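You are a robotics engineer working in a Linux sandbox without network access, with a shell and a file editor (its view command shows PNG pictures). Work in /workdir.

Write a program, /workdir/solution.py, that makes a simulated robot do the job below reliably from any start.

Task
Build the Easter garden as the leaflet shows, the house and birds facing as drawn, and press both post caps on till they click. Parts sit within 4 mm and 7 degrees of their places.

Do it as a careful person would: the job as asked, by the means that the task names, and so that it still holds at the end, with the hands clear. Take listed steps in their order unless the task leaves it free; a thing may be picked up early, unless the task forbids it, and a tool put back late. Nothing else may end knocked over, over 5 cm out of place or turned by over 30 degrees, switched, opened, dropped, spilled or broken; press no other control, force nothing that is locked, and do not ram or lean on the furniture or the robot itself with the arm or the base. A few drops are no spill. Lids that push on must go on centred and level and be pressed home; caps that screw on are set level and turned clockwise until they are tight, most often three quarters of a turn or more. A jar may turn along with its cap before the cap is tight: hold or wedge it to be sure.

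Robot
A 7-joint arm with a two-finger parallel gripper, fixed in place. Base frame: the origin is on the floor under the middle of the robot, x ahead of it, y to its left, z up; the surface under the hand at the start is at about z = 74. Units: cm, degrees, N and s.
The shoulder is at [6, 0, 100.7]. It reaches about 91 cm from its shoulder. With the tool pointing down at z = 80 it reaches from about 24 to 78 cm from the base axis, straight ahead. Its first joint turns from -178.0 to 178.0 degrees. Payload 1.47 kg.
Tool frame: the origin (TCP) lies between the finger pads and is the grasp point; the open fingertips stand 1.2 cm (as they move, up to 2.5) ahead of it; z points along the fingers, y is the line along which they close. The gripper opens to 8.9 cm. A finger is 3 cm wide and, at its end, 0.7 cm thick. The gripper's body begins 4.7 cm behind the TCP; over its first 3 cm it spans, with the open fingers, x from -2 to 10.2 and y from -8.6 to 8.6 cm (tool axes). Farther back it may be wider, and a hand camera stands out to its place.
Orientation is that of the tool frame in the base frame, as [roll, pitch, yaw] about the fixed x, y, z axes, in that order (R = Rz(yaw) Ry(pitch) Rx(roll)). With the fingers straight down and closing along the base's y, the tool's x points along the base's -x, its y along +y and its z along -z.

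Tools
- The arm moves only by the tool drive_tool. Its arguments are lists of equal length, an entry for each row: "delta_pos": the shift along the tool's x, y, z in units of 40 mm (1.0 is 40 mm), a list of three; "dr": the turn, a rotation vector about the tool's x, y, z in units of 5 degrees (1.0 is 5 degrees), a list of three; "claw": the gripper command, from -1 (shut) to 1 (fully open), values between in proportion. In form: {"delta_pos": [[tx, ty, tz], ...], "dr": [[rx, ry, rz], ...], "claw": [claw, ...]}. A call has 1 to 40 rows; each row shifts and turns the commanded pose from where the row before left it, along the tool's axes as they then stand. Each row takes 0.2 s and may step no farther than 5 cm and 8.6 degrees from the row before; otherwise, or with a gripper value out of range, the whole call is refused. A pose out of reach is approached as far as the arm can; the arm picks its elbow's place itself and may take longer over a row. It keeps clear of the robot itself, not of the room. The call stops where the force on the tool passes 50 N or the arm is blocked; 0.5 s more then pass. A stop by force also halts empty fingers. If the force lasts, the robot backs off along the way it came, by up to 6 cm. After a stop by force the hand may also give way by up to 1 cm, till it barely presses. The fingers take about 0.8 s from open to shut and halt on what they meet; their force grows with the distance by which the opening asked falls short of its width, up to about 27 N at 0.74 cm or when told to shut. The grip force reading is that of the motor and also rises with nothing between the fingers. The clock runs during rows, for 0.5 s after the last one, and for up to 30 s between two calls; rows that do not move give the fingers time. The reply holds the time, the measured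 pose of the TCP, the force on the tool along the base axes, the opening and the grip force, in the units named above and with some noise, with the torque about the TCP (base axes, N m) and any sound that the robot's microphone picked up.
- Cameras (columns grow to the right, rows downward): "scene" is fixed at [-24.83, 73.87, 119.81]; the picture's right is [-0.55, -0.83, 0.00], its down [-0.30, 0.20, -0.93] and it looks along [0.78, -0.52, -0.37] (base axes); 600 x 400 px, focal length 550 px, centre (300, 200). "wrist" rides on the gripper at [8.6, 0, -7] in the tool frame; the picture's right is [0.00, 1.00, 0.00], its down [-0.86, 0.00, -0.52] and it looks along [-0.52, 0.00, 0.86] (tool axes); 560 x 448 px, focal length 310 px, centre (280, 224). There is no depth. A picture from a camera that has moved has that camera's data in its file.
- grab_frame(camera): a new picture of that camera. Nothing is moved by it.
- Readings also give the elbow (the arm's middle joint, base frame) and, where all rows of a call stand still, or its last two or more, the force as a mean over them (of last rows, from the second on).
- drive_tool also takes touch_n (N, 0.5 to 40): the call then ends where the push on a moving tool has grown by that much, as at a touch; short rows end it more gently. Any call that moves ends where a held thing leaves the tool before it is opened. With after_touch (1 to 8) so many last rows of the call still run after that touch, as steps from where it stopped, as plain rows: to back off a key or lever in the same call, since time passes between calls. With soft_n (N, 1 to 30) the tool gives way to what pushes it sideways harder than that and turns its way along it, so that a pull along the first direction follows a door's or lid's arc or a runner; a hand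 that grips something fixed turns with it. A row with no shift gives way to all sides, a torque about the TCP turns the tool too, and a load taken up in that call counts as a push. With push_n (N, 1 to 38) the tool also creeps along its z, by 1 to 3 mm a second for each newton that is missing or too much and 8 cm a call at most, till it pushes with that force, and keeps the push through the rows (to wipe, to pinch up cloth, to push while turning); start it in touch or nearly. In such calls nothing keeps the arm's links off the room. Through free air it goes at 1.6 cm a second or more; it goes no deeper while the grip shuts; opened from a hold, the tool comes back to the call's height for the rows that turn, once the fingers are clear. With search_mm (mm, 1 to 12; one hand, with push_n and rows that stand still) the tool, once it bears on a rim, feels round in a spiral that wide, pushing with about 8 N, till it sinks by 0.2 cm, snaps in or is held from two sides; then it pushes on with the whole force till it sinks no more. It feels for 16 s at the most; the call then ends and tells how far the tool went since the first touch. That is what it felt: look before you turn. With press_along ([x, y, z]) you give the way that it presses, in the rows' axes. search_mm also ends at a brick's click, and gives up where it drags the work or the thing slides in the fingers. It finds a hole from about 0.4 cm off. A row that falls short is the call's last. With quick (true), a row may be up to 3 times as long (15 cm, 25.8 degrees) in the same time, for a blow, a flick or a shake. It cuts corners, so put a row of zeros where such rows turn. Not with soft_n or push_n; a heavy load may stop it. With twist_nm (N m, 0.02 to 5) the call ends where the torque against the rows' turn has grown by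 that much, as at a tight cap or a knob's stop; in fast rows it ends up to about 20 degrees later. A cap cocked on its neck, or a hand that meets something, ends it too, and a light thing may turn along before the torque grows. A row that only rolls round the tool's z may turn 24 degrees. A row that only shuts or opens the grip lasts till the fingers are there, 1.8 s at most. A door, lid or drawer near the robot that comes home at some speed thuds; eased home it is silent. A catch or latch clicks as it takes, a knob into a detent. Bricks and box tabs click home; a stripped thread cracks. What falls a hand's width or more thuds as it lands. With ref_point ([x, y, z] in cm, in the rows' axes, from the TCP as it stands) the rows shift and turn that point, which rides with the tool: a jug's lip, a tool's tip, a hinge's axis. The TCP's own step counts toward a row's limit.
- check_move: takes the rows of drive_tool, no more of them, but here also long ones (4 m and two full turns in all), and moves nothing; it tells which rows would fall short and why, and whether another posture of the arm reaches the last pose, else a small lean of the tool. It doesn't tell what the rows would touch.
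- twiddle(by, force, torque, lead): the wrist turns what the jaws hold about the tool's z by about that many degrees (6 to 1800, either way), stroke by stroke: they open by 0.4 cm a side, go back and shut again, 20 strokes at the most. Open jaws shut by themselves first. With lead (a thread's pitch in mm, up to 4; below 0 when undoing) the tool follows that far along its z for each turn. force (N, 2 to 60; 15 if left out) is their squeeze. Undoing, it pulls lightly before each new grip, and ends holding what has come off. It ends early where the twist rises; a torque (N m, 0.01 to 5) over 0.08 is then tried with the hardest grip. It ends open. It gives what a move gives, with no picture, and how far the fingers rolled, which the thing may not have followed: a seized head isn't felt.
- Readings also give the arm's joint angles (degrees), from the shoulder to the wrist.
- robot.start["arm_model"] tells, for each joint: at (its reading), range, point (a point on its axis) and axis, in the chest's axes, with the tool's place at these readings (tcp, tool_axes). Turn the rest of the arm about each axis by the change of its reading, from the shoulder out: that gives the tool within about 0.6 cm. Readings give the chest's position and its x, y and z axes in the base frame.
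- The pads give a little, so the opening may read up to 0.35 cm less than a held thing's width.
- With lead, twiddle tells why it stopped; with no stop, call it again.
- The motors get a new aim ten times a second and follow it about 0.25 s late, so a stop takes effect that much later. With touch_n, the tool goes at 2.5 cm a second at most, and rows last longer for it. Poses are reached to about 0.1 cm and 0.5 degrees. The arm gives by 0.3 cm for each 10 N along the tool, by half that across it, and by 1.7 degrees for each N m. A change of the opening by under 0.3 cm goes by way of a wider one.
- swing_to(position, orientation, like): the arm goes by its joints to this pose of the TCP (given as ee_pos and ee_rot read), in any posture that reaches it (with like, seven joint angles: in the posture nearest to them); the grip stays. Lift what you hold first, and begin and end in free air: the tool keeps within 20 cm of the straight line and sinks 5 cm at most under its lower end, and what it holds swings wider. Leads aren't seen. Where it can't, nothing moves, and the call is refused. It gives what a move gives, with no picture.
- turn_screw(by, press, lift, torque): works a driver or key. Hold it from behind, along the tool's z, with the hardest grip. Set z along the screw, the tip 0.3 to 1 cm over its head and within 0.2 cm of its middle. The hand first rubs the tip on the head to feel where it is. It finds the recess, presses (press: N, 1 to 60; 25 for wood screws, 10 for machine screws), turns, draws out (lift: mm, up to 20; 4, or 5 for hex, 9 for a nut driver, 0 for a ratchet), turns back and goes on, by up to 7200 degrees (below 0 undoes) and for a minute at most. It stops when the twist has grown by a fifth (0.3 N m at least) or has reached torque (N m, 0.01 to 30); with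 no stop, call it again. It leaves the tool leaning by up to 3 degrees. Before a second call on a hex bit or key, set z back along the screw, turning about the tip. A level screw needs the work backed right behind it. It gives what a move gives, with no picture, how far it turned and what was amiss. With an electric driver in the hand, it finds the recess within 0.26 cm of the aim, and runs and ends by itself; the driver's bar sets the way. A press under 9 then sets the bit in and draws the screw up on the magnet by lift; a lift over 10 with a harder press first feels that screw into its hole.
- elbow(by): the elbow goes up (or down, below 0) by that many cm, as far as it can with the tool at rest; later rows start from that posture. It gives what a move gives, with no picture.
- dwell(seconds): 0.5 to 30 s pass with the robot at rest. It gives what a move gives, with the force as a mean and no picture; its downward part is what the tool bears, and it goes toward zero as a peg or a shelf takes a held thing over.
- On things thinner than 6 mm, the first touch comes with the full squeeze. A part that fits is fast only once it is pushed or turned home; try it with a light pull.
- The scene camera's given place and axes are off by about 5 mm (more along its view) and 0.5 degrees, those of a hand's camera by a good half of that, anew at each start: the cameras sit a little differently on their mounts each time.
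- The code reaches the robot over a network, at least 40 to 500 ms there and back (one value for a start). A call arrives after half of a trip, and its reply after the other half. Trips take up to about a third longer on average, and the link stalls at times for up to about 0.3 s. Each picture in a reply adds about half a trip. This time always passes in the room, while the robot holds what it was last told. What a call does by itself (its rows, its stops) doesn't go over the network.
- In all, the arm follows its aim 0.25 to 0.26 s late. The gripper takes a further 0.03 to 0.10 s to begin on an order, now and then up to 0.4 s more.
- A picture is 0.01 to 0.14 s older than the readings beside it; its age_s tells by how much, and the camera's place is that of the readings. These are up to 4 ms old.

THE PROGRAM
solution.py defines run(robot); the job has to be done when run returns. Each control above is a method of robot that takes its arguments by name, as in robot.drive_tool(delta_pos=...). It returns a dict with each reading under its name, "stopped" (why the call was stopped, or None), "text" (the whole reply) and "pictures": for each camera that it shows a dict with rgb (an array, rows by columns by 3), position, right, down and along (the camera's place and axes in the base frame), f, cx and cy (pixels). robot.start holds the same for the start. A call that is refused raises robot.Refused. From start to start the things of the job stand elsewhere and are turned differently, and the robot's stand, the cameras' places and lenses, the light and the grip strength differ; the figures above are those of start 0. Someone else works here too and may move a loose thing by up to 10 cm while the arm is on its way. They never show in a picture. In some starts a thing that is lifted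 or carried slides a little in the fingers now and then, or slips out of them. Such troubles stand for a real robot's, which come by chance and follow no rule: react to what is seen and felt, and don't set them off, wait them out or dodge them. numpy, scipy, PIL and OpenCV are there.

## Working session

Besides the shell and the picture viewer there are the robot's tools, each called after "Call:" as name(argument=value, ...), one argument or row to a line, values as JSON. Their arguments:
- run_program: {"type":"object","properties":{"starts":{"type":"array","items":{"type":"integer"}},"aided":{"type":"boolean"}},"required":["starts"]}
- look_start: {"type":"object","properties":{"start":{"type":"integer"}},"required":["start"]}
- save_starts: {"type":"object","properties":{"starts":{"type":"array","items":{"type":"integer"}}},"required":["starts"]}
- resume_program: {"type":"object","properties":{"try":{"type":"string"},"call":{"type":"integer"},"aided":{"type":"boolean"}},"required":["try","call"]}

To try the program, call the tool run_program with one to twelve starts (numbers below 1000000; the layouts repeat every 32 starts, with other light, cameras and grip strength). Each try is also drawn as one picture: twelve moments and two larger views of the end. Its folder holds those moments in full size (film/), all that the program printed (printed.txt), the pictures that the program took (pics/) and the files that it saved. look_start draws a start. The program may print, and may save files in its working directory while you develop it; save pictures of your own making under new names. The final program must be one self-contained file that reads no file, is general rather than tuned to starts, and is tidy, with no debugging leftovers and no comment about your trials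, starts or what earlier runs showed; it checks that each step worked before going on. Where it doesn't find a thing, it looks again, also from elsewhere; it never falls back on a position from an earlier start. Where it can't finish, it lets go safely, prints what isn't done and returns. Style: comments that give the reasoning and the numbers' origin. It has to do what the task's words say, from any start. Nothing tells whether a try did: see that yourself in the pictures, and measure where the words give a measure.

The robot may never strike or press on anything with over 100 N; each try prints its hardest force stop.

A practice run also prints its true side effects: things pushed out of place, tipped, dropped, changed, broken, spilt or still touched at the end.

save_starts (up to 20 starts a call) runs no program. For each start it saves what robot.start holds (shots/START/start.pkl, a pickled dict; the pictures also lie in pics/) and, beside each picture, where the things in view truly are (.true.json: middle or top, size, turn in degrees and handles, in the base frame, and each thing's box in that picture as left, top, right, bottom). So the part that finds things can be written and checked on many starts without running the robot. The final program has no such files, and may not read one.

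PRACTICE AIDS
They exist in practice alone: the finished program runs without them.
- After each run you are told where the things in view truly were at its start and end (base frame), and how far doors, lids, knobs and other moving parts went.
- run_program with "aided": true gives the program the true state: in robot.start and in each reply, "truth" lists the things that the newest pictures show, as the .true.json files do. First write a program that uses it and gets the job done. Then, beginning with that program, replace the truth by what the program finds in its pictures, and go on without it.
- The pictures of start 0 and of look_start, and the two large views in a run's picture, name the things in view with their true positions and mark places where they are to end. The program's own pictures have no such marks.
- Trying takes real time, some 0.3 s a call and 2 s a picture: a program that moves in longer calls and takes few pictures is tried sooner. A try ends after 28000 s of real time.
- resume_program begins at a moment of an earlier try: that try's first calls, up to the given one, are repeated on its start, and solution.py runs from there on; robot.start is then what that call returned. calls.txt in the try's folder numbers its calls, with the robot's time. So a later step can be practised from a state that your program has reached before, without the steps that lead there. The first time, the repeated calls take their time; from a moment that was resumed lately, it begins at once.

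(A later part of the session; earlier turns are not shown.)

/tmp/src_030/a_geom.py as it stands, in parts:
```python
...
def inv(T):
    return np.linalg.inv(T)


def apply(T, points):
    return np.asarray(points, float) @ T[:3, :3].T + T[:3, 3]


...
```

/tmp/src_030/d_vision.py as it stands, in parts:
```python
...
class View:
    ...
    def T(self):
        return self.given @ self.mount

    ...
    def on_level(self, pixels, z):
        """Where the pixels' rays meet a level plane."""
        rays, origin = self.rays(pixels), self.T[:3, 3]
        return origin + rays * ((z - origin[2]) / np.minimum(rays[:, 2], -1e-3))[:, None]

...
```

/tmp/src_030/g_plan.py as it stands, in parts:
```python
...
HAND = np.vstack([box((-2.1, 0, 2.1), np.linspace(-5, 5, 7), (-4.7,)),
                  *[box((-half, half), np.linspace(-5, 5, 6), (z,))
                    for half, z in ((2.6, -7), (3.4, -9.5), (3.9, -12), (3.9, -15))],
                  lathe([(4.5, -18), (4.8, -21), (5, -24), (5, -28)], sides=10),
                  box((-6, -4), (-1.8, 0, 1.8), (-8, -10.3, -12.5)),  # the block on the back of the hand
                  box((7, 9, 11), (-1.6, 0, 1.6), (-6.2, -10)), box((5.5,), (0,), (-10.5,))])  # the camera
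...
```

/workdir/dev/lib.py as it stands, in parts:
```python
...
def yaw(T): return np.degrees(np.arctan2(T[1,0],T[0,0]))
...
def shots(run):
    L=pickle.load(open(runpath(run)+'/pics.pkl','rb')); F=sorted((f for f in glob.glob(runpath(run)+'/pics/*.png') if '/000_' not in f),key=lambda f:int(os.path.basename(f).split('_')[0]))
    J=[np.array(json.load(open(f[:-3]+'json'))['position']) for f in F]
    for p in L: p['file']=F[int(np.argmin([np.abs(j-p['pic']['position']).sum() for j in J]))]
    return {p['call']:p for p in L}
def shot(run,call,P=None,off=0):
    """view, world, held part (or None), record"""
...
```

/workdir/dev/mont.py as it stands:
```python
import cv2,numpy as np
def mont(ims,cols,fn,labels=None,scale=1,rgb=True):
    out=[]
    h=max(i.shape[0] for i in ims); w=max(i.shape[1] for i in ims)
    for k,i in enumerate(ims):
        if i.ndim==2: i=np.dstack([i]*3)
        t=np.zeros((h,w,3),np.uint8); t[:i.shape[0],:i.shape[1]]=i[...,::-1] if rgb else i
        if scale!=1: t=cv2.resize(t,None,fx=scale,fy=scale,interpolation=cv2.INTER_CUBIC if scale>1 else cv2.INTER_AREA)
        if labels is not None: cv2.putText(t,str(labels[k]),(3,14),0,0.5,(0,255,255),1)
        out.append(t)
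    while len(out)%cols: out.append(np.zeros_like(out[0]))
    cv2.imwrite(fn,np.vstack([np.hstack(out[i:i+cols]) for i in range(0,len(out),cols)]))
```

View /workdir/v/a.png

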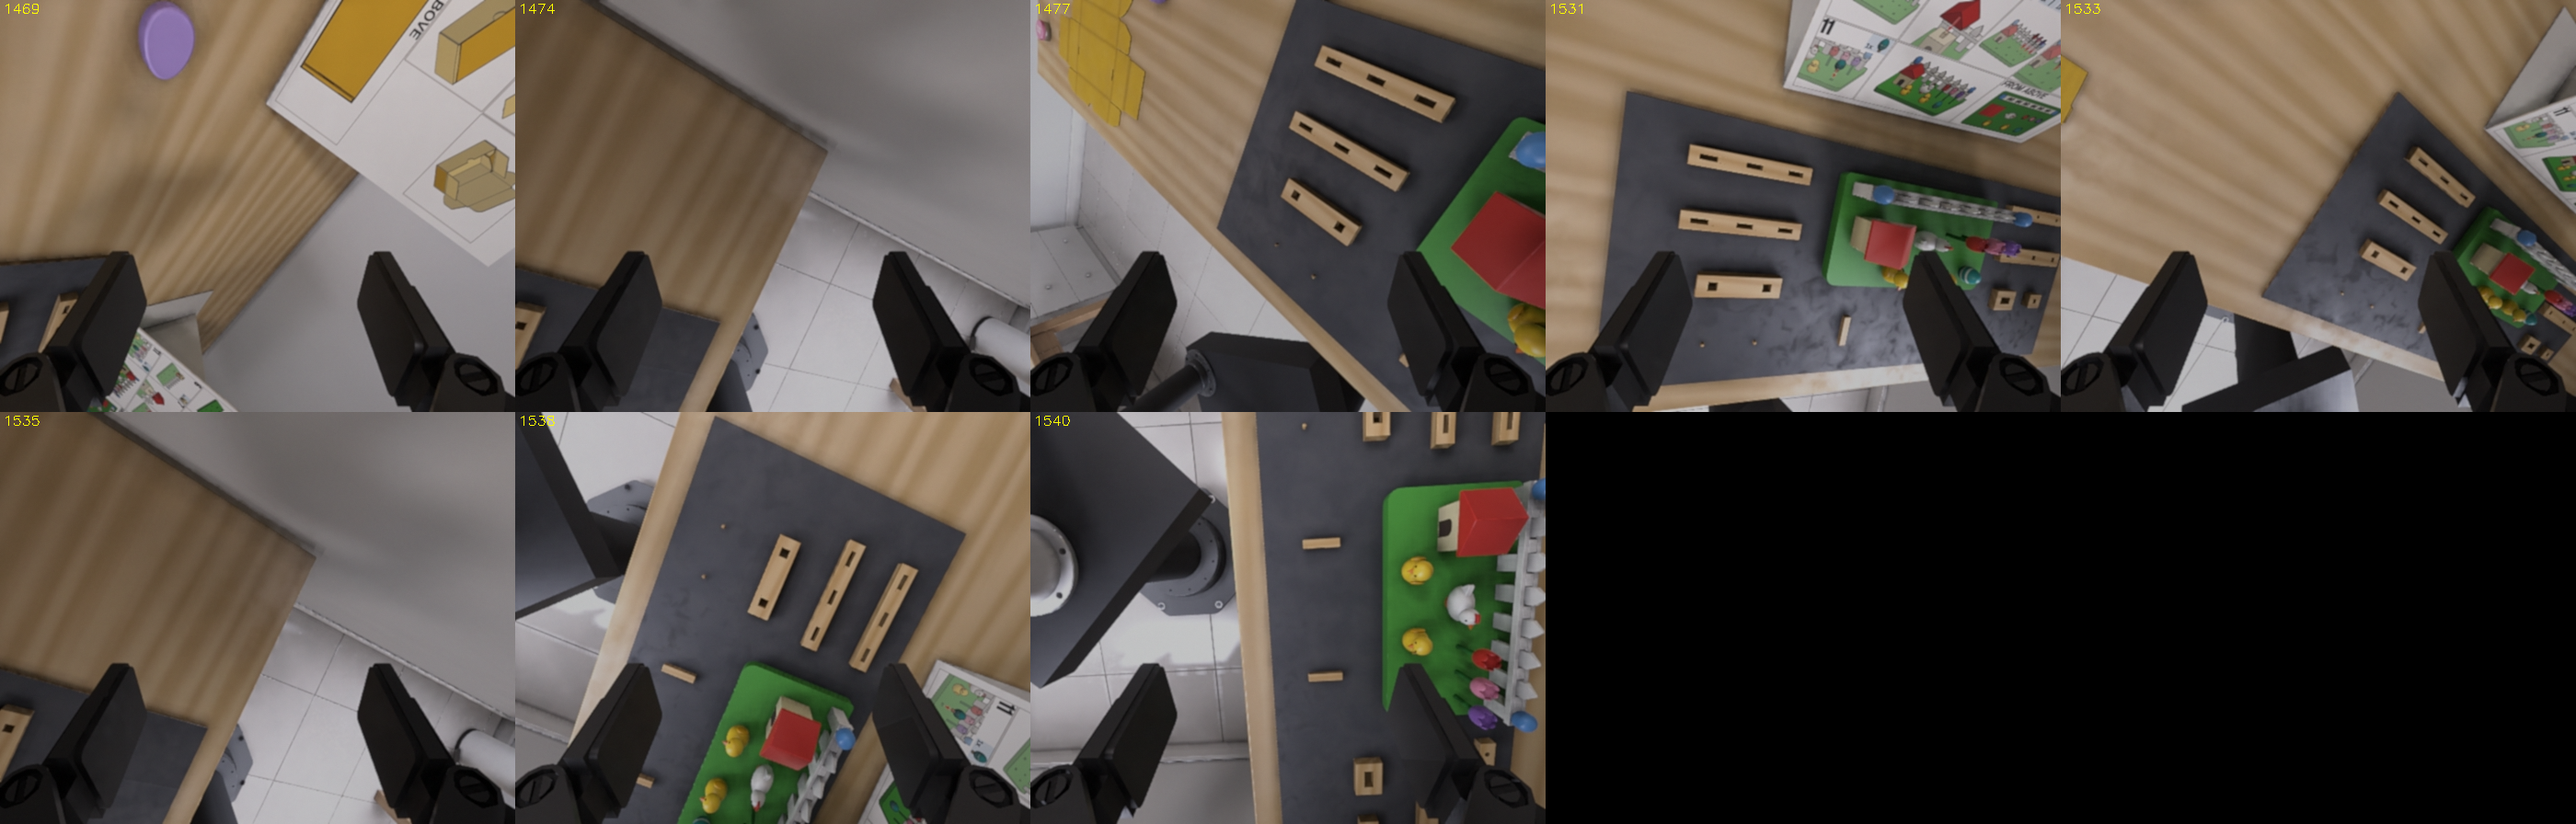

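```bash
cd /workdir; cat dev/t84.py; cat dev/hooks.py; sed -n '1468,1480p;1530,1540p' runs/030_start40/calls.txt | cut -c1-400; cat src/c_kin.py
```

```text
from lib import *
P=shots('30s40'); ims=[];lab=[]
for k in [k for k in sorted(P) if 1468<=k<=1478 or 1530<=k<=1540]:
    v,W,_,p=shot('30s40',k,P); A=inv(W.kit)@p['T']; print(k,A[:3,3].round(1),A[:3,2].round(2),'base',p['T'][:3,3].round(1)); ims.append(v.rgb); lab.append(str(k))
mont(ims[:10],5,'../v/a.png',lab[:10])


# ---- development hooks ----
import pickle, time, os, traceback, re, copy
np.set_printoptions(precision=2, suppress=True, linewidth=220)
LOG = open(globals().get('LOGNAME', 'log.txt'), 'w'); T0 = time.time(); STATE = dict(calls=0, depth=0, job=None, pics=[])
ALL = [MAT, HOLDERS, PLATE, LEAFLET, POST, PICKET, RAIL, CAP, HOUSE, ROOF, HEN, CHICK, EGG, *TULIPS.values()]
def log(*a):
    LOG.write(f"[{STATE['calls']:4d} {time.time()-T0:5.0f}] " + '  ' * STATE['depth'] + ' '.join(map(str, a)) + '\n'); LOG.flush()
class Pk(pickle.Pickler):
    def persistent_id(self, o):
        if isinstance(o, Model): return ALL.index(o)
        if isinstance(o, Relief): return 'relief'
        if isinstance(o, type) and o in (World, Thing, Seat, Kinematics, Step): return o.__name__
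class Un(pickle.Unpickler):
    def persistent_load(self, i): return None if i == 'relief' else globals()[i] if isinstance(i, str) else ALL[i]
def kitp(T, m=None):
    w = STATE['job'].world; A = inv(w.kit) @ T
    return f"{apply(A, m.middle) if m else A[:3,3]} tilt {angle(A[:3,2],UP):.0f} yaw {np.degrees(np.arctan2(A[1,0],A[0,0])):.0f}"
def snap(job):
    w = job.world
    return None if w is None else dict(things=[(t.name, ALL.index(t.model), t.T, None if t.carrier is None else t.carrier.name) for t in (w.mat, w.holders, w.plate, w.leaflet, *w.parts)],
                                       tint=w.tint, held=job.held if job.part else None, part=job.part and w.parts.index(job.part))
class Spy:
    def __init__(s, r): s.r = r; s.start = r.start; s.Refused = r.Refused
    def __getattr__(s, n):
        f = getattr(s.r, n)
        def g(**k):
            STATE['calls'] += 1
            try: o = f(**k)
            except s.r.Refused as e: log('REFUSED', n, e); raise
            job = STATE['job']
            if n == 'grab_frame':
                if job: STATE['pics'].append(dict(call=STATE['calls'], cam=k['camera'], pic={a: b for a, b in o['pictures'][k['camera']].items() if a != 'rgb'}, T=camera_pose(o['pictures'][k['camera']]) @ inv(job.arm.camera), gap=job.arm.gap, mount=job.arm.mount.copy(), snap=snap(job), truth=o.get('truth')))
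            else:
                extra = [l for l in o['text'].split('\n') if l and not re.match(r'(time|ee_pos|ee_rot|force|torque|finger_gap|grasp_force|joint angles|elbow|chest|joints allow|stopped in)', l) and not (l.startswith('mean force') and 'push_n' not in k)]
                opts = {a: b for a, b in k.items() if a in ('touch_n', 'push_n', 'search_mm')}
                if extra or o['stopped'] or np.linalg.norm(o['force']) > 3 or STATE.get('verbose'):
                    h = ''
                    if STATE.get('seat') and job.part: 
                        F = inv(STATE['seat'].T) @ pose(o['ee_pos'], Rotation.from_euler('xyz', o['ee_rot'], degrees=True).as_matrix()) @ job.held
                        h = 'foot %s %.1f' % (F[:3, 3], np.degrees(np.arctan2(F[1, 0], F[0, 0])))
                    log('.', *opts.values(), 'F', o['force'], 'gap', o['finger_gap'], h, '|', (o['stopped'] or '').replace('stopped in ', '').replace('the force on the tool changed by as much as was asked', 'TOUCH').split(';')[0][:90], '|', ' '.join(extra)[:200])
            return o
        return g
def wrap(cls, name, before=None, after=None):
    f = getattr(cls, name)
    def g(self, *a, **k):
        if before:
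            t = before(self, *a, **k)
            if t: log(name, t)
        STATE['depth'] += 1
        try: r = f(self, *a, **k)
        except Setback as e: log('SETBACK in', name, e); raise
        finally: STATE['depth'] -= 1
        if after:
            t = after(self, r, *a, **k)
            if t: log(name, '->', t)
        return r
    setattr(cls, name, g)
def sight(s): return f"sup {s.support:.2f} paint {s.paint:.1f} area {s.area:.1f} merit {s.merit:.1f}"
def movetxt(job, part, pl):
    if not pl: return 'NONE'
    m = pl; K = job.world.kit; a, b = inv(K) @ part.T @ m.tool, inv(K) @ m.seat.T @ m.tool
    return f"{'ROUGH ' * m.rough}to {m.seat.carrier.name} {kitp(m.seat.T)} cost {m.cost:.1f} risk {m.risk:.1f} w {m.width:.2f} open {m.opening:.1f} lean {angle(a[:3,2],-UP):.0f}/{angle(b[:3,2],-UP):.0f} cam {a[:3,0].round(1)} {b[:3,0].round(1)} tcp {m.tool[:3,3]}"
def reg_before(job, c, *a, **k): STATE['washeld'] = job.held
def reg(job, r, c, *a, **k):
    H, H0 = job.held, STATE['washeld']; e = difference(H, H0, np.zeros(3))
    return f"{r} foot moved {e[:3]} turn(tool) {np.degrees(e[3:]).round(1)} spin {np.degrees(e[3:]) @ H0[:3,2]:.1f}"
def save_state(job, name):
    with open(name, 'wb') as f:
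        Pk(f).dump(dict(calls=STATE['calls'], world=job.world, steps=job.steps, clicks=job.arm.clicks, kin=job.arm.kinematics, mount=job.arm.mount, camera=job.arm.camera, aim=job.arm.aim, asked=job.arm.asked_gap, q=job.arm.q))
    pickle.dump(STATE['pics'], open('pics.pkl', 'wb'))
def step_before(job, step):
    if not STATE.get('mock'): save_state(job, f"state{STATE['calls']:04d}.pkl")
    return f"==== {step.index} {NAMES[step.model]} move {step.moves}"
def ins_before(job, seat): STATE['seat'] = seat; STATE['verbose'] = VERBOSE
def ins_after(job, r, seat): STATE['seat'] = None; STATE['verbose'] = False
def track_before(job, c, v): STATE['was'] = c.T
def track_after(job, r, c, v):
    e = difference(c.T, STATE['was'], c.model.middle)
    if not r or np.abs(e[:2]).max() > 0.06 or abs(e[5]) > 0.004: return f"{c.name} {r} {e[:2]} {np.degrees(e[5]):.2f}"
def sink_before(job, seat, force):
    F = inv(seat.T) @ job.arm.T @ job.held; A = inv(seat.T) @ job.arm.aim @ job.held
    STATE['hover'] = f"aim {A[:2,3]} {np.degrees(np.arctan2(A[1,0],A[0,0])):.1f} hover {F[:3,3]}"
def sink_after(job, r, seat, force):
    F = inv(seat.T) @ job.arm.T @ job.held
    return f"{'HARD ' * (force > 4)}{STATE['hover']} end {F[:3,3]} {np.degrees(np.arctan2(F[1,0],F[0,0])):.1f} F {job.arm.force}"
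_steps = leaflet_steps
def leaflet_steps():
    s = _steps()
    for k, x in enumerate(s): x.index = k
    return [s[k] for k in STEPS] if STEPS is not None else s
def hook_all():
    wrap(Builder, 'work_on', step_before)
    wrap(Builder, 'plan', None, lambda j, r, p, s: movetxt(j, p, r))
    wrap(Builder, 'plan_aside', None, lambda j, r, p: movetxt(j, p, r))
    wrap(Builder, 'clear_away', lambda j, p: p.name)
    wrap(Builder, 'make_room', lambda j, p: p.name)
    wrap(Builder, 'inspect', lambda j, s: 'all')
    wrap(Builder, 'recover', lambda j: 'holding' if j.part else None)
    wrap(Scout, 'identify', None, lambda j, r, p, *a, **k: f"{p.name} " + (kitp(p.T, p.model) + ' ' + sight(r) if r else 'NONE'))
    wrap(Scout, 'search', lambda j, p, *a: p.name)
    wrap(Scout, 'track', track_before, track_after)
    wrap(Scout, 'get_bearings', None, lambda j, r: f"kit {j.world.kit[:3,3]} mount {j.arm.mount[:3,3]} leaflet {kitp(j.world.leaflet.T)}")
    wrap(Fitter, 'pick', None, lambda j, r, p, m, v: f"gap {j.arm.gap} of {m.width} off {(j.held @ m.tool)[:3,3]}")
    wrap(Fitter, 'last_look', lambda j, p, v: STATE.update(wasp=p.T), lambda j, r, p, v: f"{difference(p.T, STATE['wasp'], p.model.middle)[:3]}")
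    wrap(Fitter, 'regard', reg_before, reg)
    wrap(Fitter, 'replan', lambda j, *a: 'now')
    wrap(Fitter, 'insert', ins_before, ins_after)
    wrap(Fitter, 'sink', sink_before, sink_after)
    wrap(Fitter, 'held_sideways', None, lambda j, r: str(r))
    wrap(Fitter, 'standing', None, lambda j, r, p, s, v: f"{p.name} {r if r is None else round(r,2)} n{len(v)} {difference(p.T, s.T, p.model.middle)[:3]} turn {differ(p.model, p.T, s.T)[1]:.1f}")
    wrap(Fitter, 'faces_right', None, lambda j, r, p, s: str(r))
    wrap(Fitter, 'press', lambda j, p, f: f"{p.name} {f}")
def load_job(robot, path):
    st = Un(open(path, 'rb')).load(); job = Builder.__new__(Builder); arm = Arm.__new__(Arm)
    arm.robot, arm.kinematics, arm.mount, arm.camera, arm.aim, arm.asked_gap, arm.clicks = robot, st['kin'], st['mount'], st['camera'], st['aim'], st['asked'], 0
    arm.read(robot.start); arm.clicks = st.get('clicks', 0)
    job.robot, job.arm, job.rng, job.router, job.world, job.part, job.held = robot, arm, np.random.default_rng(0), Router(arm.kinematics), st['world'], None, None
    for t in job.world.parts: t.__dict__.setdefault('lost_at', None); t.__dict__.setdefault('fetched', False); t.__dict__.setdefault('put_off', 0)
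    job.world.shift(job.world.plate, job.world.plate.T); STATE.update(job=job, calls=st['calls'])
    old = {s.index: s for s in st.get('steps', [])}
    job.steps = [old.get(s.index, s) for s in leaflet_steps()]
    job.get_bearings = lambda: None; job.troubles = (Setback, ValueError, getattr(robot, 'Refused', Setback))
    return job
_run, _Builder = run, Builder
def run(robot):
    spy = Spy(robot); hook_all()
    if 'extra_hooks' in globals(): extra_hooks()
    def make(robot):
        STATE['job'] = load_job(spy, RESUME) if RESUME else _Builder(spy)
        return STATE['job']
    try:
        job = make(spy); real = globals()['Builder']; globals()['Builder'] = type('B', (), dict(__new__=lambda c, r: job)); 
        try: _run(spy)
        finally: globals()['Builder'] = real
    except Exception: log(traceback.format_exc()); print(traceback.format_exc()[-600:])
    pickle.dump(STATE['pics'], open('pics.pkl', 'wb')); log('end')
1468 2279.5 s swing_to
1469 2282.0 s swing_to
1470 2283.8 s swing_to
1471 2285.5 s swing_to
1472 2285.6 s grab_frame
1473 2287.4 s swing_to
1474 2290.5 s swing_to
1475 2290.6 s grab_frame
1476 2292.9 s swing_to
1477 2292.9 s grab_frame
1478 2294.5 s swing_to
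1479 2294.5 s grab_frame
1480 2296.2 s swing_to
1530 2360.5 s swing_to
1531 2360.6 s grab_frame
1532 2369.1 s swing_to
1533 2369.2 s grab_frame
1534 2371.2 s swing_to
1535 2374.8 s swing_to
1536 2374.8 s grab_frame
1537 2377.3 s swing_to
1538 2377.3 s grab_frame
1539 2379.8 s swing_to
1540 2379.9 s grab_frame


# ---------------------------------------------------------------------------------------------
# The arm's geometry
# ---------------------------------------------------------------------------------------------

class Kinematics:
    """Forward and inverse kinematics from the arm's own model, for many postures at once."""

    LIMIT_MARGIN = 10.0  # degrees kept free at each joint stop, for the short straight moves

    def __init__(self, start):
        model = start["arm_model"]
        chest = pose(start["chest position"], np.array(start["chest axes"], float).T)
        self.at = np.array(model["at"], float)
        self.low, self.high = (np.array(model["range"], float) + [self.LIMIT_MARGIN, -self.LIMIT_MARGIN]).T
        self.points = apply(chest, model["point"])
        self.axes = unit(model["axis"]) @ chest[:3, :3].T
        self.tool = pose(start["ee_pos"], Rotation.from_euler("xyz", start["ee_rot"], degrees=True).as_matrix())
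        self.shoulder = self.points[1]
        self.skews = np.array([np.cross(np.eye(3), a) for a in self.axes])

    def forward(self, q):
        """The tool's poses, and a point on each joint's axis and that axis."""
        q = np.radians(np.atleast_2d(q) - self.at)
        R, p = np.tile(np.eye(3), (len(q), 1, 1)), np.zeros((len(q), 3))
        points, axes = np.empty((2, len(q), 7, 3))
        for j, K in enumerate(self.skews):
            points[:, j], axes[:, j] = R @ self.points[j] + p, R @ self.axes[j]
            R = R @ (np.eye(3) + np.sin(q[:, j, None, None]) * K + (1 - np.cos(q[:, j, None, None])) * (K @ K))
            p = points[:, j] - R @ self.points[j]
        T = np.tile(np.eye(4), (len(q), 1, 1))
        T[:, :3, :3], T[:, :3, 3] = R @ self.tool[:3, :3], R @ self.tool[:3, 3] + p
        return T, points, axes

    def inverse(self, goals, seeds=None):
        """Postures for tool poses, and whether each is reached.

        Without seeds the search starts with the elbow up and keeps it there as far as the joint
        stops allow; with seeds it stays as near to them as it can, as the arm itself does.
        """
        goals = np.reshape(goals, (-1, 4, 4))
        if seeds is None:
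            wrist = goals[:, :3, 3] - 15 * goals[:, :3, 2] - self.shoulder
            q = np.tile([0.0, 10, 0, 110, 0, 70, 0], (len(goals), 1))
            q[:, 0] = np.degrees(np.arctan2(wrist[:, 1], wrist[:, 0]))
            now = self.forward(q)[0]
            x = (now[:, :3, :3].transpose(0, 2, 1) @ goals[:, :3, :2])
            q[:, 6] = np.degrees(np.arctan2(x[:, 1, 0] - x[:, 0, 1], x[:, 0, 0] + x[:, 1, 1]))
            low, high, rounds = self.low, self.high, 45
        else:
            q = np.array(np.broadcast_to(seeds, (len(goals), 7)), float)
            low, high, rounds = self.low - 0.6 * self.LIMIT_MARGIN, self.high + 0.6 * self.LIMIT_MARGIN, 15
        lever = 20.0  # cm that count as much as a radian
        for k in range(rounds + 1):
            q = np.clip(q, low, high)
            T, points, axes = self.forward(q)
            twist = Rotation.from_matrix(goals[:, :3, :3] @ T[:, :3, :3].transpose(0, 2, 1)).as_rotvec()
            error = np.c_[goals[:, :3, 3] - T[:, :3, 3], lever * twist]
            if k == rounds:
                return q, np.linalg.norm(error, axis=1) < 0.15
            J = np.concatenate([np.cross(axes, T[:, None, :3, 3] - points), lever * axes], 2)
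            pull = np.zeros_like(q)
            if seeds is None and k < rounds - 12:
                pull[:, 2], pull[:, 4] = -0.3 * np.radians(q[:, 2]), -0.08 * np.radians(q[:, 4])
            free = np.ones_like(q)
            for _ in range(2):  # a joint that would pass its stop is left out, and the rest make up for it
                Jf, pf = J * free[:, :, None], pull * free
                rest = error - (pf[:, :, None] * Jf).sum(1)
                damped = Jf.transpose(0, 2, 1) @ Jf + 0.5 * np.eye(6)
                step = pf + (Jf @ np.linalg.solve(damped, rest[:, :, None]))[..., 0]
                free = free * ~(((q <= low) & (step < 0)) | ((q >= high) & (step > 0)))
            q = q + np.degrees(step) / np.maximum(1, np.abs(step).max(1, keepdims=True) / 0.35)
```

```bash
cd /workdir; grep -nE "^\[(147[3-8]|153[4-9]) " runs/030_start40/log.txt | cut -c1-300; cat dev/lib.py | head -60; ls runs/030_start40 | head -20; ls shots | head -40
```

```text
506:[1475  2443]     . F [-1.7, 1.1, -0.1] gap 8.91  | the force on the tool passed its limit at 55 N (the readings are from after the stop) | stops so far: 1, the hardest at 55 N stopped: the force on the tool passed its limit at 55 N (the readings are from after the stop); the commanded pose is no
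507:[1475  2443]     SETBACK in search the arm stopped: the force on the tool passed its limit at 55 N (the readings are from after the stop); the commanded pose is now the measured one
508:[1475  2443]   SETBACK in work_on the arm stopped: the force on the tool passed its limit at 55 N (the readings are from after the stop); the commanded pose is now the measured one
509:[1475  2443] work_on ==== 3 picket move 17
510:[1475  2443]   search picket
511:[1476  2445]     . F [1.1, 0.0, 0.0] gap 8.91  |  | stops so far: 1, the hardest at 55 N
512:[1478  2446]     . F [-0.1, -0.3, -0.5] gap 8.91  |  | stops so far: 1, the hardest at 55 N
549:[1534  2509]     . F [-0.2, 0.5, -0.2] gap 8.91  |  | stops so far: 1, the hardest at 55 N
550:[1536  2511]     . F [0.6, 0.2, 0.2] gap 8.91  | the force on the tool passed its limit at 53 N (the readings are from after the stop) | stops so far: 2, the hardest at 55 N stopped: the force on the tool passed its limit at 53 N (the readings are from after the stop); the commanded pose is now 
551:[1536  2511]     SETBACK in search the arm stopped: the force on the tool passed its limit at 53 N (the readings are from after the stop); the commanded pose is now the measured one
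552:[1536  2511]   SETBACK in work_on the arm stopped: the force on the tool passed its limit at 53 N (the readings are from after the stop); the commanded pose is now the measured one
553:[1536  2511] work_on ==== 3 picket move 19
554:[1536  2511]   search picket
555:[1537  2512]     . F [0.1, 0.5, 0.1] gap 8.91  |  | stops so far: 2, the hardest at 55 N
556:[1539  2514]     . F [0.0, -1.0, 0.7] gap 8.91  |  | stops so far: 2, the hardest at 55 N
import glob,os,pickle,time,sys,json
_src=os.environ.get('SRC') or os.path.join(os.path.dirname(os.path.abspath(__file__)),'..','src')
for _f in sorted(glob.glob(_src+'/*.py')): exec(compile(open(_f).read(),_f,'exec'))
from mont import mont
np.set_printoptions(precision=3,suppress=True,linewidth=200)
def overlay(things,v,S=2,at=None,half=None,gamma=.75,col=(0,255,255),others=()):
    if at is None: M=np.array([[S,0,(S-1)/2],[0,S,(S-1)/2]]); size=tuple((v.size*S).astype(int))
    else: c=v.pixels(at); M=np.array([[S,0,half*S-S*c[0]],[0,S,half*S-S*c[1]]]); size=(int(2*half*S),)*2
    im=cv2.warpAffine(v.rgb,M,size,flags=cv2.INTER_CUBIC); im=(255*(im/255.)**gamma).astype(np.uint8)
    for m,T in things:
        p,n=outline(m,T,v,others)
        for q in v.pixels(apply(T,p))@M[:,:2].T+M[:,2]: cv2.circle(im,tuple(np.round(q).astype(int)),1 if S>2 else 0,col,-1)
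    return im
def views_of(run,mount=None):
    mount=np.eye(4) if mount is None else mount; L=pickle.load(open(f'/workdir/runs/{run}/log.pkl','rb'))
    out=[]
    for l in L:
        v=View(l['pic'],mount,l['T'],l['gap']) if l['cam']=='wrist' else View(l['pic'],np.eye(4)); v.tag=l.get('tag'); v.truth=l.get('truth'); v.cam=l['cam']; out.append(v)
    return out
def yaw(T): return np.degrees(np.arctan2(T[1,0],T[0,0]))
def cal_views(run):
    K,m=pickle.load(open(f'/workdir/runs/{run}/cal.pkl','rb')); return K,views_of(run,m)
def topview(vs,K,z=0,S=8,U=(-58,58),W=(-16,52),grid=10):
    u,w=np.meshgrid(np.arange(U[0],U[1],1/S),np.arange(W[1],W[0],-1/S)); X=apply(K,np.stack([u,w,u*0+z],-1)); best=np.full(u.shape,1e9); im=np.zeros(u.shape+(3,),np.uint8)
    for v in vs:
        p=v.pixels(X); d=np.linalg.norm((X-v.T[:3,3])[...,:2],axis=-1)/(v.T[2,3]-74); ok=v.shows(p,1)&(d<best); best[ok]=d[ok]
        im[ok]=cv2.remap(v.rgb,p.astype(np.float32),None,cv2.INTER_LINEAR)[ok]
    for k in range(-60,60,grid):
        if U[0]<k<U[1]: im[::5,int((k-U[0])*S)]=255; cv2.putText(im,str(k),(int((k-U[0])*S),im.shape[0]-3),0,.4,(255,255,0))
        if W[0]<k<W[1]: im[int((W[1]-k)*S),::5]=255; cv2.putText(im,str(k),(2,int((W[1]-k)*S)),0,.4,(255,255,0))
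    return im
def shape_fit(fn,par,free,items,dof=(),reaches=(5,3,2,1.5),sig=.5):
    """items: list of [T,views]; fits shared shape parameters and each item's pose"""
    par=dict(par); par0=dict(par); E=np.eye(6)[list(dof)]; nd=len(dof)
    def pts(raw,key):
        k,i,j,t=key; P=[np.asarray(r[0],float) for r in raw]; off=np.cumsum([0]+[len(p) for p in P]); P=np.vstack(P); return P[off[k]+i]*(1-t)[:,None]+P[off[k]+j]*t[:,None]
    for reach in reaches:
        m=Model(*fn(**par)); own=np.concatenate([[k]*len(s.ends) for k,s in enumerate(m.solids)]); ends=np.vstack([s.ends for s in m.solids]); D=[]
        for n,(T,vs) in enumerate(items):
            for mt in match(m,T,vs,reach):
                a,d=m.edges[:,0],m.edges[:,1]-m.edges[:,0]; t=((mt[1][:,None]-a)*d).sum(-1)/(d*d).sum(-1); e=np.linalg.norm(a+np.clip(t,0,1)[...,None]*d-mt[1][:,None],axis=-1).argmin(1)
                D.append((n,mt,(own[e],ends[e,0],ends[e,1],t[np.arange(len(e)),e])))
        def un(x): return {**par,**dict(zip(free,x))},[nudged(T,x[len(free)+n*nd:len(free)+n*nd+nd]@E if nd else np.zeros(6),T[:3,3]) for n,(T,_) in enumerate(items)]
        def res(x):
            p,Ts=un(x); raw=fn(**p)
            return np.concatenate([misses(Ts[n],mt[0],pts(raw,key),mt[2],mt[3])*mt[4] for n,mt,key in D]+[[(p[k]-par0[k])/sig for k in free]])
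        s=least_squares(res,np.r_[[par[k] for k in free],np.zeros(nd*len(items))],loss='cauchy',f_scale=max(.3,reach/5),max_nfev=12)
        par,Ts=un(s.x)
        for it,T in zip(items,Ts): it[0]=T
    print(fn.__name__,'med',np.median(np.abs(s.fun)).round(2),{k:round(float(par[k]),3) for k in free}); return par
import inspect
def defaults(fn): return {k:p.default for k,p in inspect.signature(fn).parameters.items()}
def labels(v,things,step=1):
    yy,xx=np.mgrid[:448:step,:560:step]; rays=v.rays(np.c_[xx.ravel(),yy.ravel()]); best=np.full(len(rays),np.inf); lab=np.full(len(rays),'',object)
    for m,T in things:
        d,k=cast(m.solids,apply(inv(T),v.T[:3,3]),rays@T[:3,:3]); w=d<best; best[w]=d[w]; lab[w]=m.paints[k[w]]
    return lab.reshape(xx.shape)
def truth_of(s):
    out={}
    for f in glob.glob(f'/workdir/shots/{s%32}/pics/*.true.json'):
calls.txt
film
film.png
log.txt
pics
pics.pkl
printed.txt
solution.py
state0024.pkl
state0050.pkl
state0085.pkl
state0113.pkl
state0138.pkl
state0167.pkl
state0194.pkl
state0220.pkl
state0256.pkl
state0278.pkl
state0309.pkl
state0343.pkl
0
1
10
11
12
13
14
15
16
17
18
19
2
20
21
22
23
3
4
5
6
7
8
9
```

```bash
cd /workdir/dev; sed -n '60,100p' lib.py; cat > t85.py <<'E'
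from lib import *
P=shots('30s40')
for k,pix in ((1474,[(340,163),(80,0),(200,85)]),(1535,[(343,158),(100,0)])):
    v,W,_,p=shot('30s40',k,P); K=W.kit
    print('kit',K[:3,3],yaw(K),'leaflet',apply(inv(K),W.leaflet.T[:3,3]),yaw(inv(K)@W.leaflet.T))
    print(k,'tool',(inv(K)@p['T'])[:3],'\ncam',apply(inv(K),v.T[:3,3]))
    print(apply(inv(K),v.on_level(np.array(pix,float),K[2,3]-.6)))
for k in [k for k in sorted(P) if 1460<=k<=1480 or 1528<=k<=1542]:
    v,W,_,p=shot('30s40',k,P); A=inv(W.kit)@p['T']; print(k,A[:3,3].round(1),A[:3,2].round(2),A[:3,0].round(2),'base',p['T'][:3,3].round(1), 'maxx', apply(A,HAND)[:,0].max().round(1))
E
OMP_NUM_THREADS=1 python3 -W ignore t85.py
```

```text
    for f in glob.glob(f'/workdir/shots/{s%32}/pics/*.true.json'):
        for t in json.load(open(f))['things']: out[(t['name'],*t['centre'])]=t
    return list(out.values())
TNAMES={'hen house':HOUSE,'hen house roof':ROOF,'wooden hen':HEN,'peg chick':CHICK,'garden egg':EGG,'post cap':CAP,'fence picket':PICKET,'fence post':POST,'fence rail':RAIL}
def vs_truth(m,T,truth):
    c=apply(T,m.middle); cand=[t for t in truth if TNAMES.get(t['name'])is m or ('tulip' in t['name'] and m in TULIPS.values())]
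    cand=[t for t in cand if np.linalg.norm(t['centre']-c)<4]
    tilt=angle(T[:3,2],UP)
    if not cand: return f'tilt {tilt:.0f}'
    t=min(cand,key=lambda t:np.linalg.norm(t['centre']-c)); per=360/len(m.symmetries)
    y=yaw(T)+90*(m is CHICK) if not m.round else np.degrees(np.arctan2(T[1,2],T[0,2]))+90
    if m.round: per=360
    return f"d {np.round(c-t['centre'],2)} tilt {tilt:.0f}/{t['tilt']} dyaw {(y-t['yaw']+per/2)%per-per/2:.1f}"
ALL = [MAT, HOLDERS, PLATE, LEAFLET, POST, PICKET, RAIL, CAP, HOUSE, ROOF, HEN, CHICK, EGG, *TULIPS.values()]
def runpath(run):
    r,_,s=str(run).partition('s'); return glob.glob(f'/workdir/runs/{int(r):03d}_start{s or "*"}')[0]
def shots(run):
    L=pickle.load(open(runpath(run)+'/pics.pkl','rb')); F=sorted((f for f in glob.glob(runpath(run)+'/pics/*.png') if '/000_' not in f),key=lambda f:int(os.path.basename(f).split('_')[0]))
    J=[np.array(json.load(open(f[:-3]+'json'))['position']) for f in F]
    for p in L: p['file']=F[int(np.argmin([np.abs(j-p['pic']['position']).sum() for j in J]))]
    return {p['call']:p for p in L}
def shot(run,call,P=None,off=0):
    """view, world, held part (or None), record"""
    p=(P or shots(run))[call]; f=p['file']
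    pic=dict(p['pic'],rgb=cv2.imread(f)[...,::-1]); v=View(pic,p['mount'].copy(),p['T'],p['gap']) if p['cam']=='wrist' else View(pic,np.eye(4))
    s=p['snap']
    if s is None: return v,None,None,p
    W=World.__new__(World); th=[Thing(n,ALL[k],T) for n,k,T,c in s['things']]; W.mat,W.holders,W.plate,W.leaflet=th[:4]; W.parts=th[4:]; W.tint=s['tint']
    for t,(n,k,T,c) in zip(th,s['things']): t.carrier={'plate':W.plate,'holders':W.holders,None:None}[c]
    W.ground=W.relief(W.leaflet,*W.parts); p['held']=s['held']
    return v,W,(None if s['part'] is None else W.parts[s['part']]),p
kit [37.452 20.467 74.551] -44.91285297644609 leaflet [-2.981 31.891 -0.565] 3.3045025441308797
1474 tool [[ 0.775  0.429  0.464 53.376]
 [ 0.534 -0.837 -0.118  3.062]
 [ 0.338  0.339 -0.878 26.56 ]] 
cam [56.892  8.229 35.743]
[[ 67.012 -10.761  -0.623]
 [ 67.184  20.91   -0.627]
 [ 66.224   8.577  -0.625]]
kit [37.452 20.467 74.551] -44.91285297644609 leaflet [-2.981 31.891 -0.565] 3.3045025441308797
1535 tool [[ 0.771  0.431  0.469 52.205]
 [ 0.538 -0.835 -0.116  3.085]
 [ 0.342  0.342 -0.875 26.646]] 
cam [55.649  8.273 35.844]
[[ 66.87  -10.849  -0.623]
 [ 67.119  19.689  -0.627]]
1461 [-9.8 13.9 24.2] [-0.22  0.29 -0.93] [ 0.96  0.25 -0.14] base [40.3 37.3 98.8] maxx 3.2
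1463 [-31.9   8.9  24.1] [-0.32  0.17 -0.93] [ 0.76  0.64 -0.14] base [21.1 49.3 98.7] maxx -18.1
1465 [-56.   21.1  23.6] [-0.26  0.58 -0.77] [-0.56  0.56  0.61] base [12.6 75.  98.1] maxx -44.0
1467 [-45.7  30.8  21.7] [-0.57  0.17 -0.8 ] [ 0.64  0.71 -0.3 ] base [26.8 74.5 96.3] maxx -25.5
1469 [-62.8  17.8  21.7] [-0.02  0.6  -0.8 ] [-0.85 -0.42 -0.3 ] base [ 5.6 77.4 96.3] maxx -56.5
1474 [53.4  3.1 26.6] [ 0.46 -0.12 -0.88] [0.78 0.53 0.34] base [ 77.4 -15.  101.1] maxx 59.7
1477 [-16.3  12.1  21.6] [-0.64  0.07 -0.76] [-0.25  0.92  0.3 ] base [34.5 40.6 96.1] maxx 5.6
1479 [ 1.   4.  22.9] [-0.53  0.01 -0.85] [-0.09  0.99  0.06] base [41.  22.6 97.5] maxx 20.0
1529 [-13.7  19.   21.6] [ 0.59  0.27 -0.76] [-0.05  0.95  0.3 ] base [41.2 43.6 96.1] maxx -12.3
1531 [-27.4  16.8  24.7] [ 0.24  0.41 -0.88] [-0.3   0.89  0.34] base [29.9 51.7 99.3] maxx -23.3
1533 [-49.9   8.4  25.6] [ 0.13  0.33 -0.93] [-0.62  0.77  0.19] base [  8.1  61.6 100.1] maxx -45.1
1535 [52.2  3.1 26.6] [ 0.47 -0.12 -0.88] [0.77 0.54 0.34] base [ 76.6 -14.2 101.2] maxx 58.5
1538 [-20.9   7.9  26.4] [-0.33 -0.14 -0.93] [-0.86 -0.37  0.36] base [ 28.2  40.9 100.9] maxx -6.9
1540 [-0.7 -4.6 26.3] [-0.36  0.02 -0.93] [-0.93  0.05  0.36] base [ 33.7  17.7 100.9] maxx 14.2
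1542 [22.3 -3.5 26.4] [-0.3   0.21 -0.93] [-0.76  0.54  0.36] base [ 50.7   2.3 100.9] maxx 35.5
```

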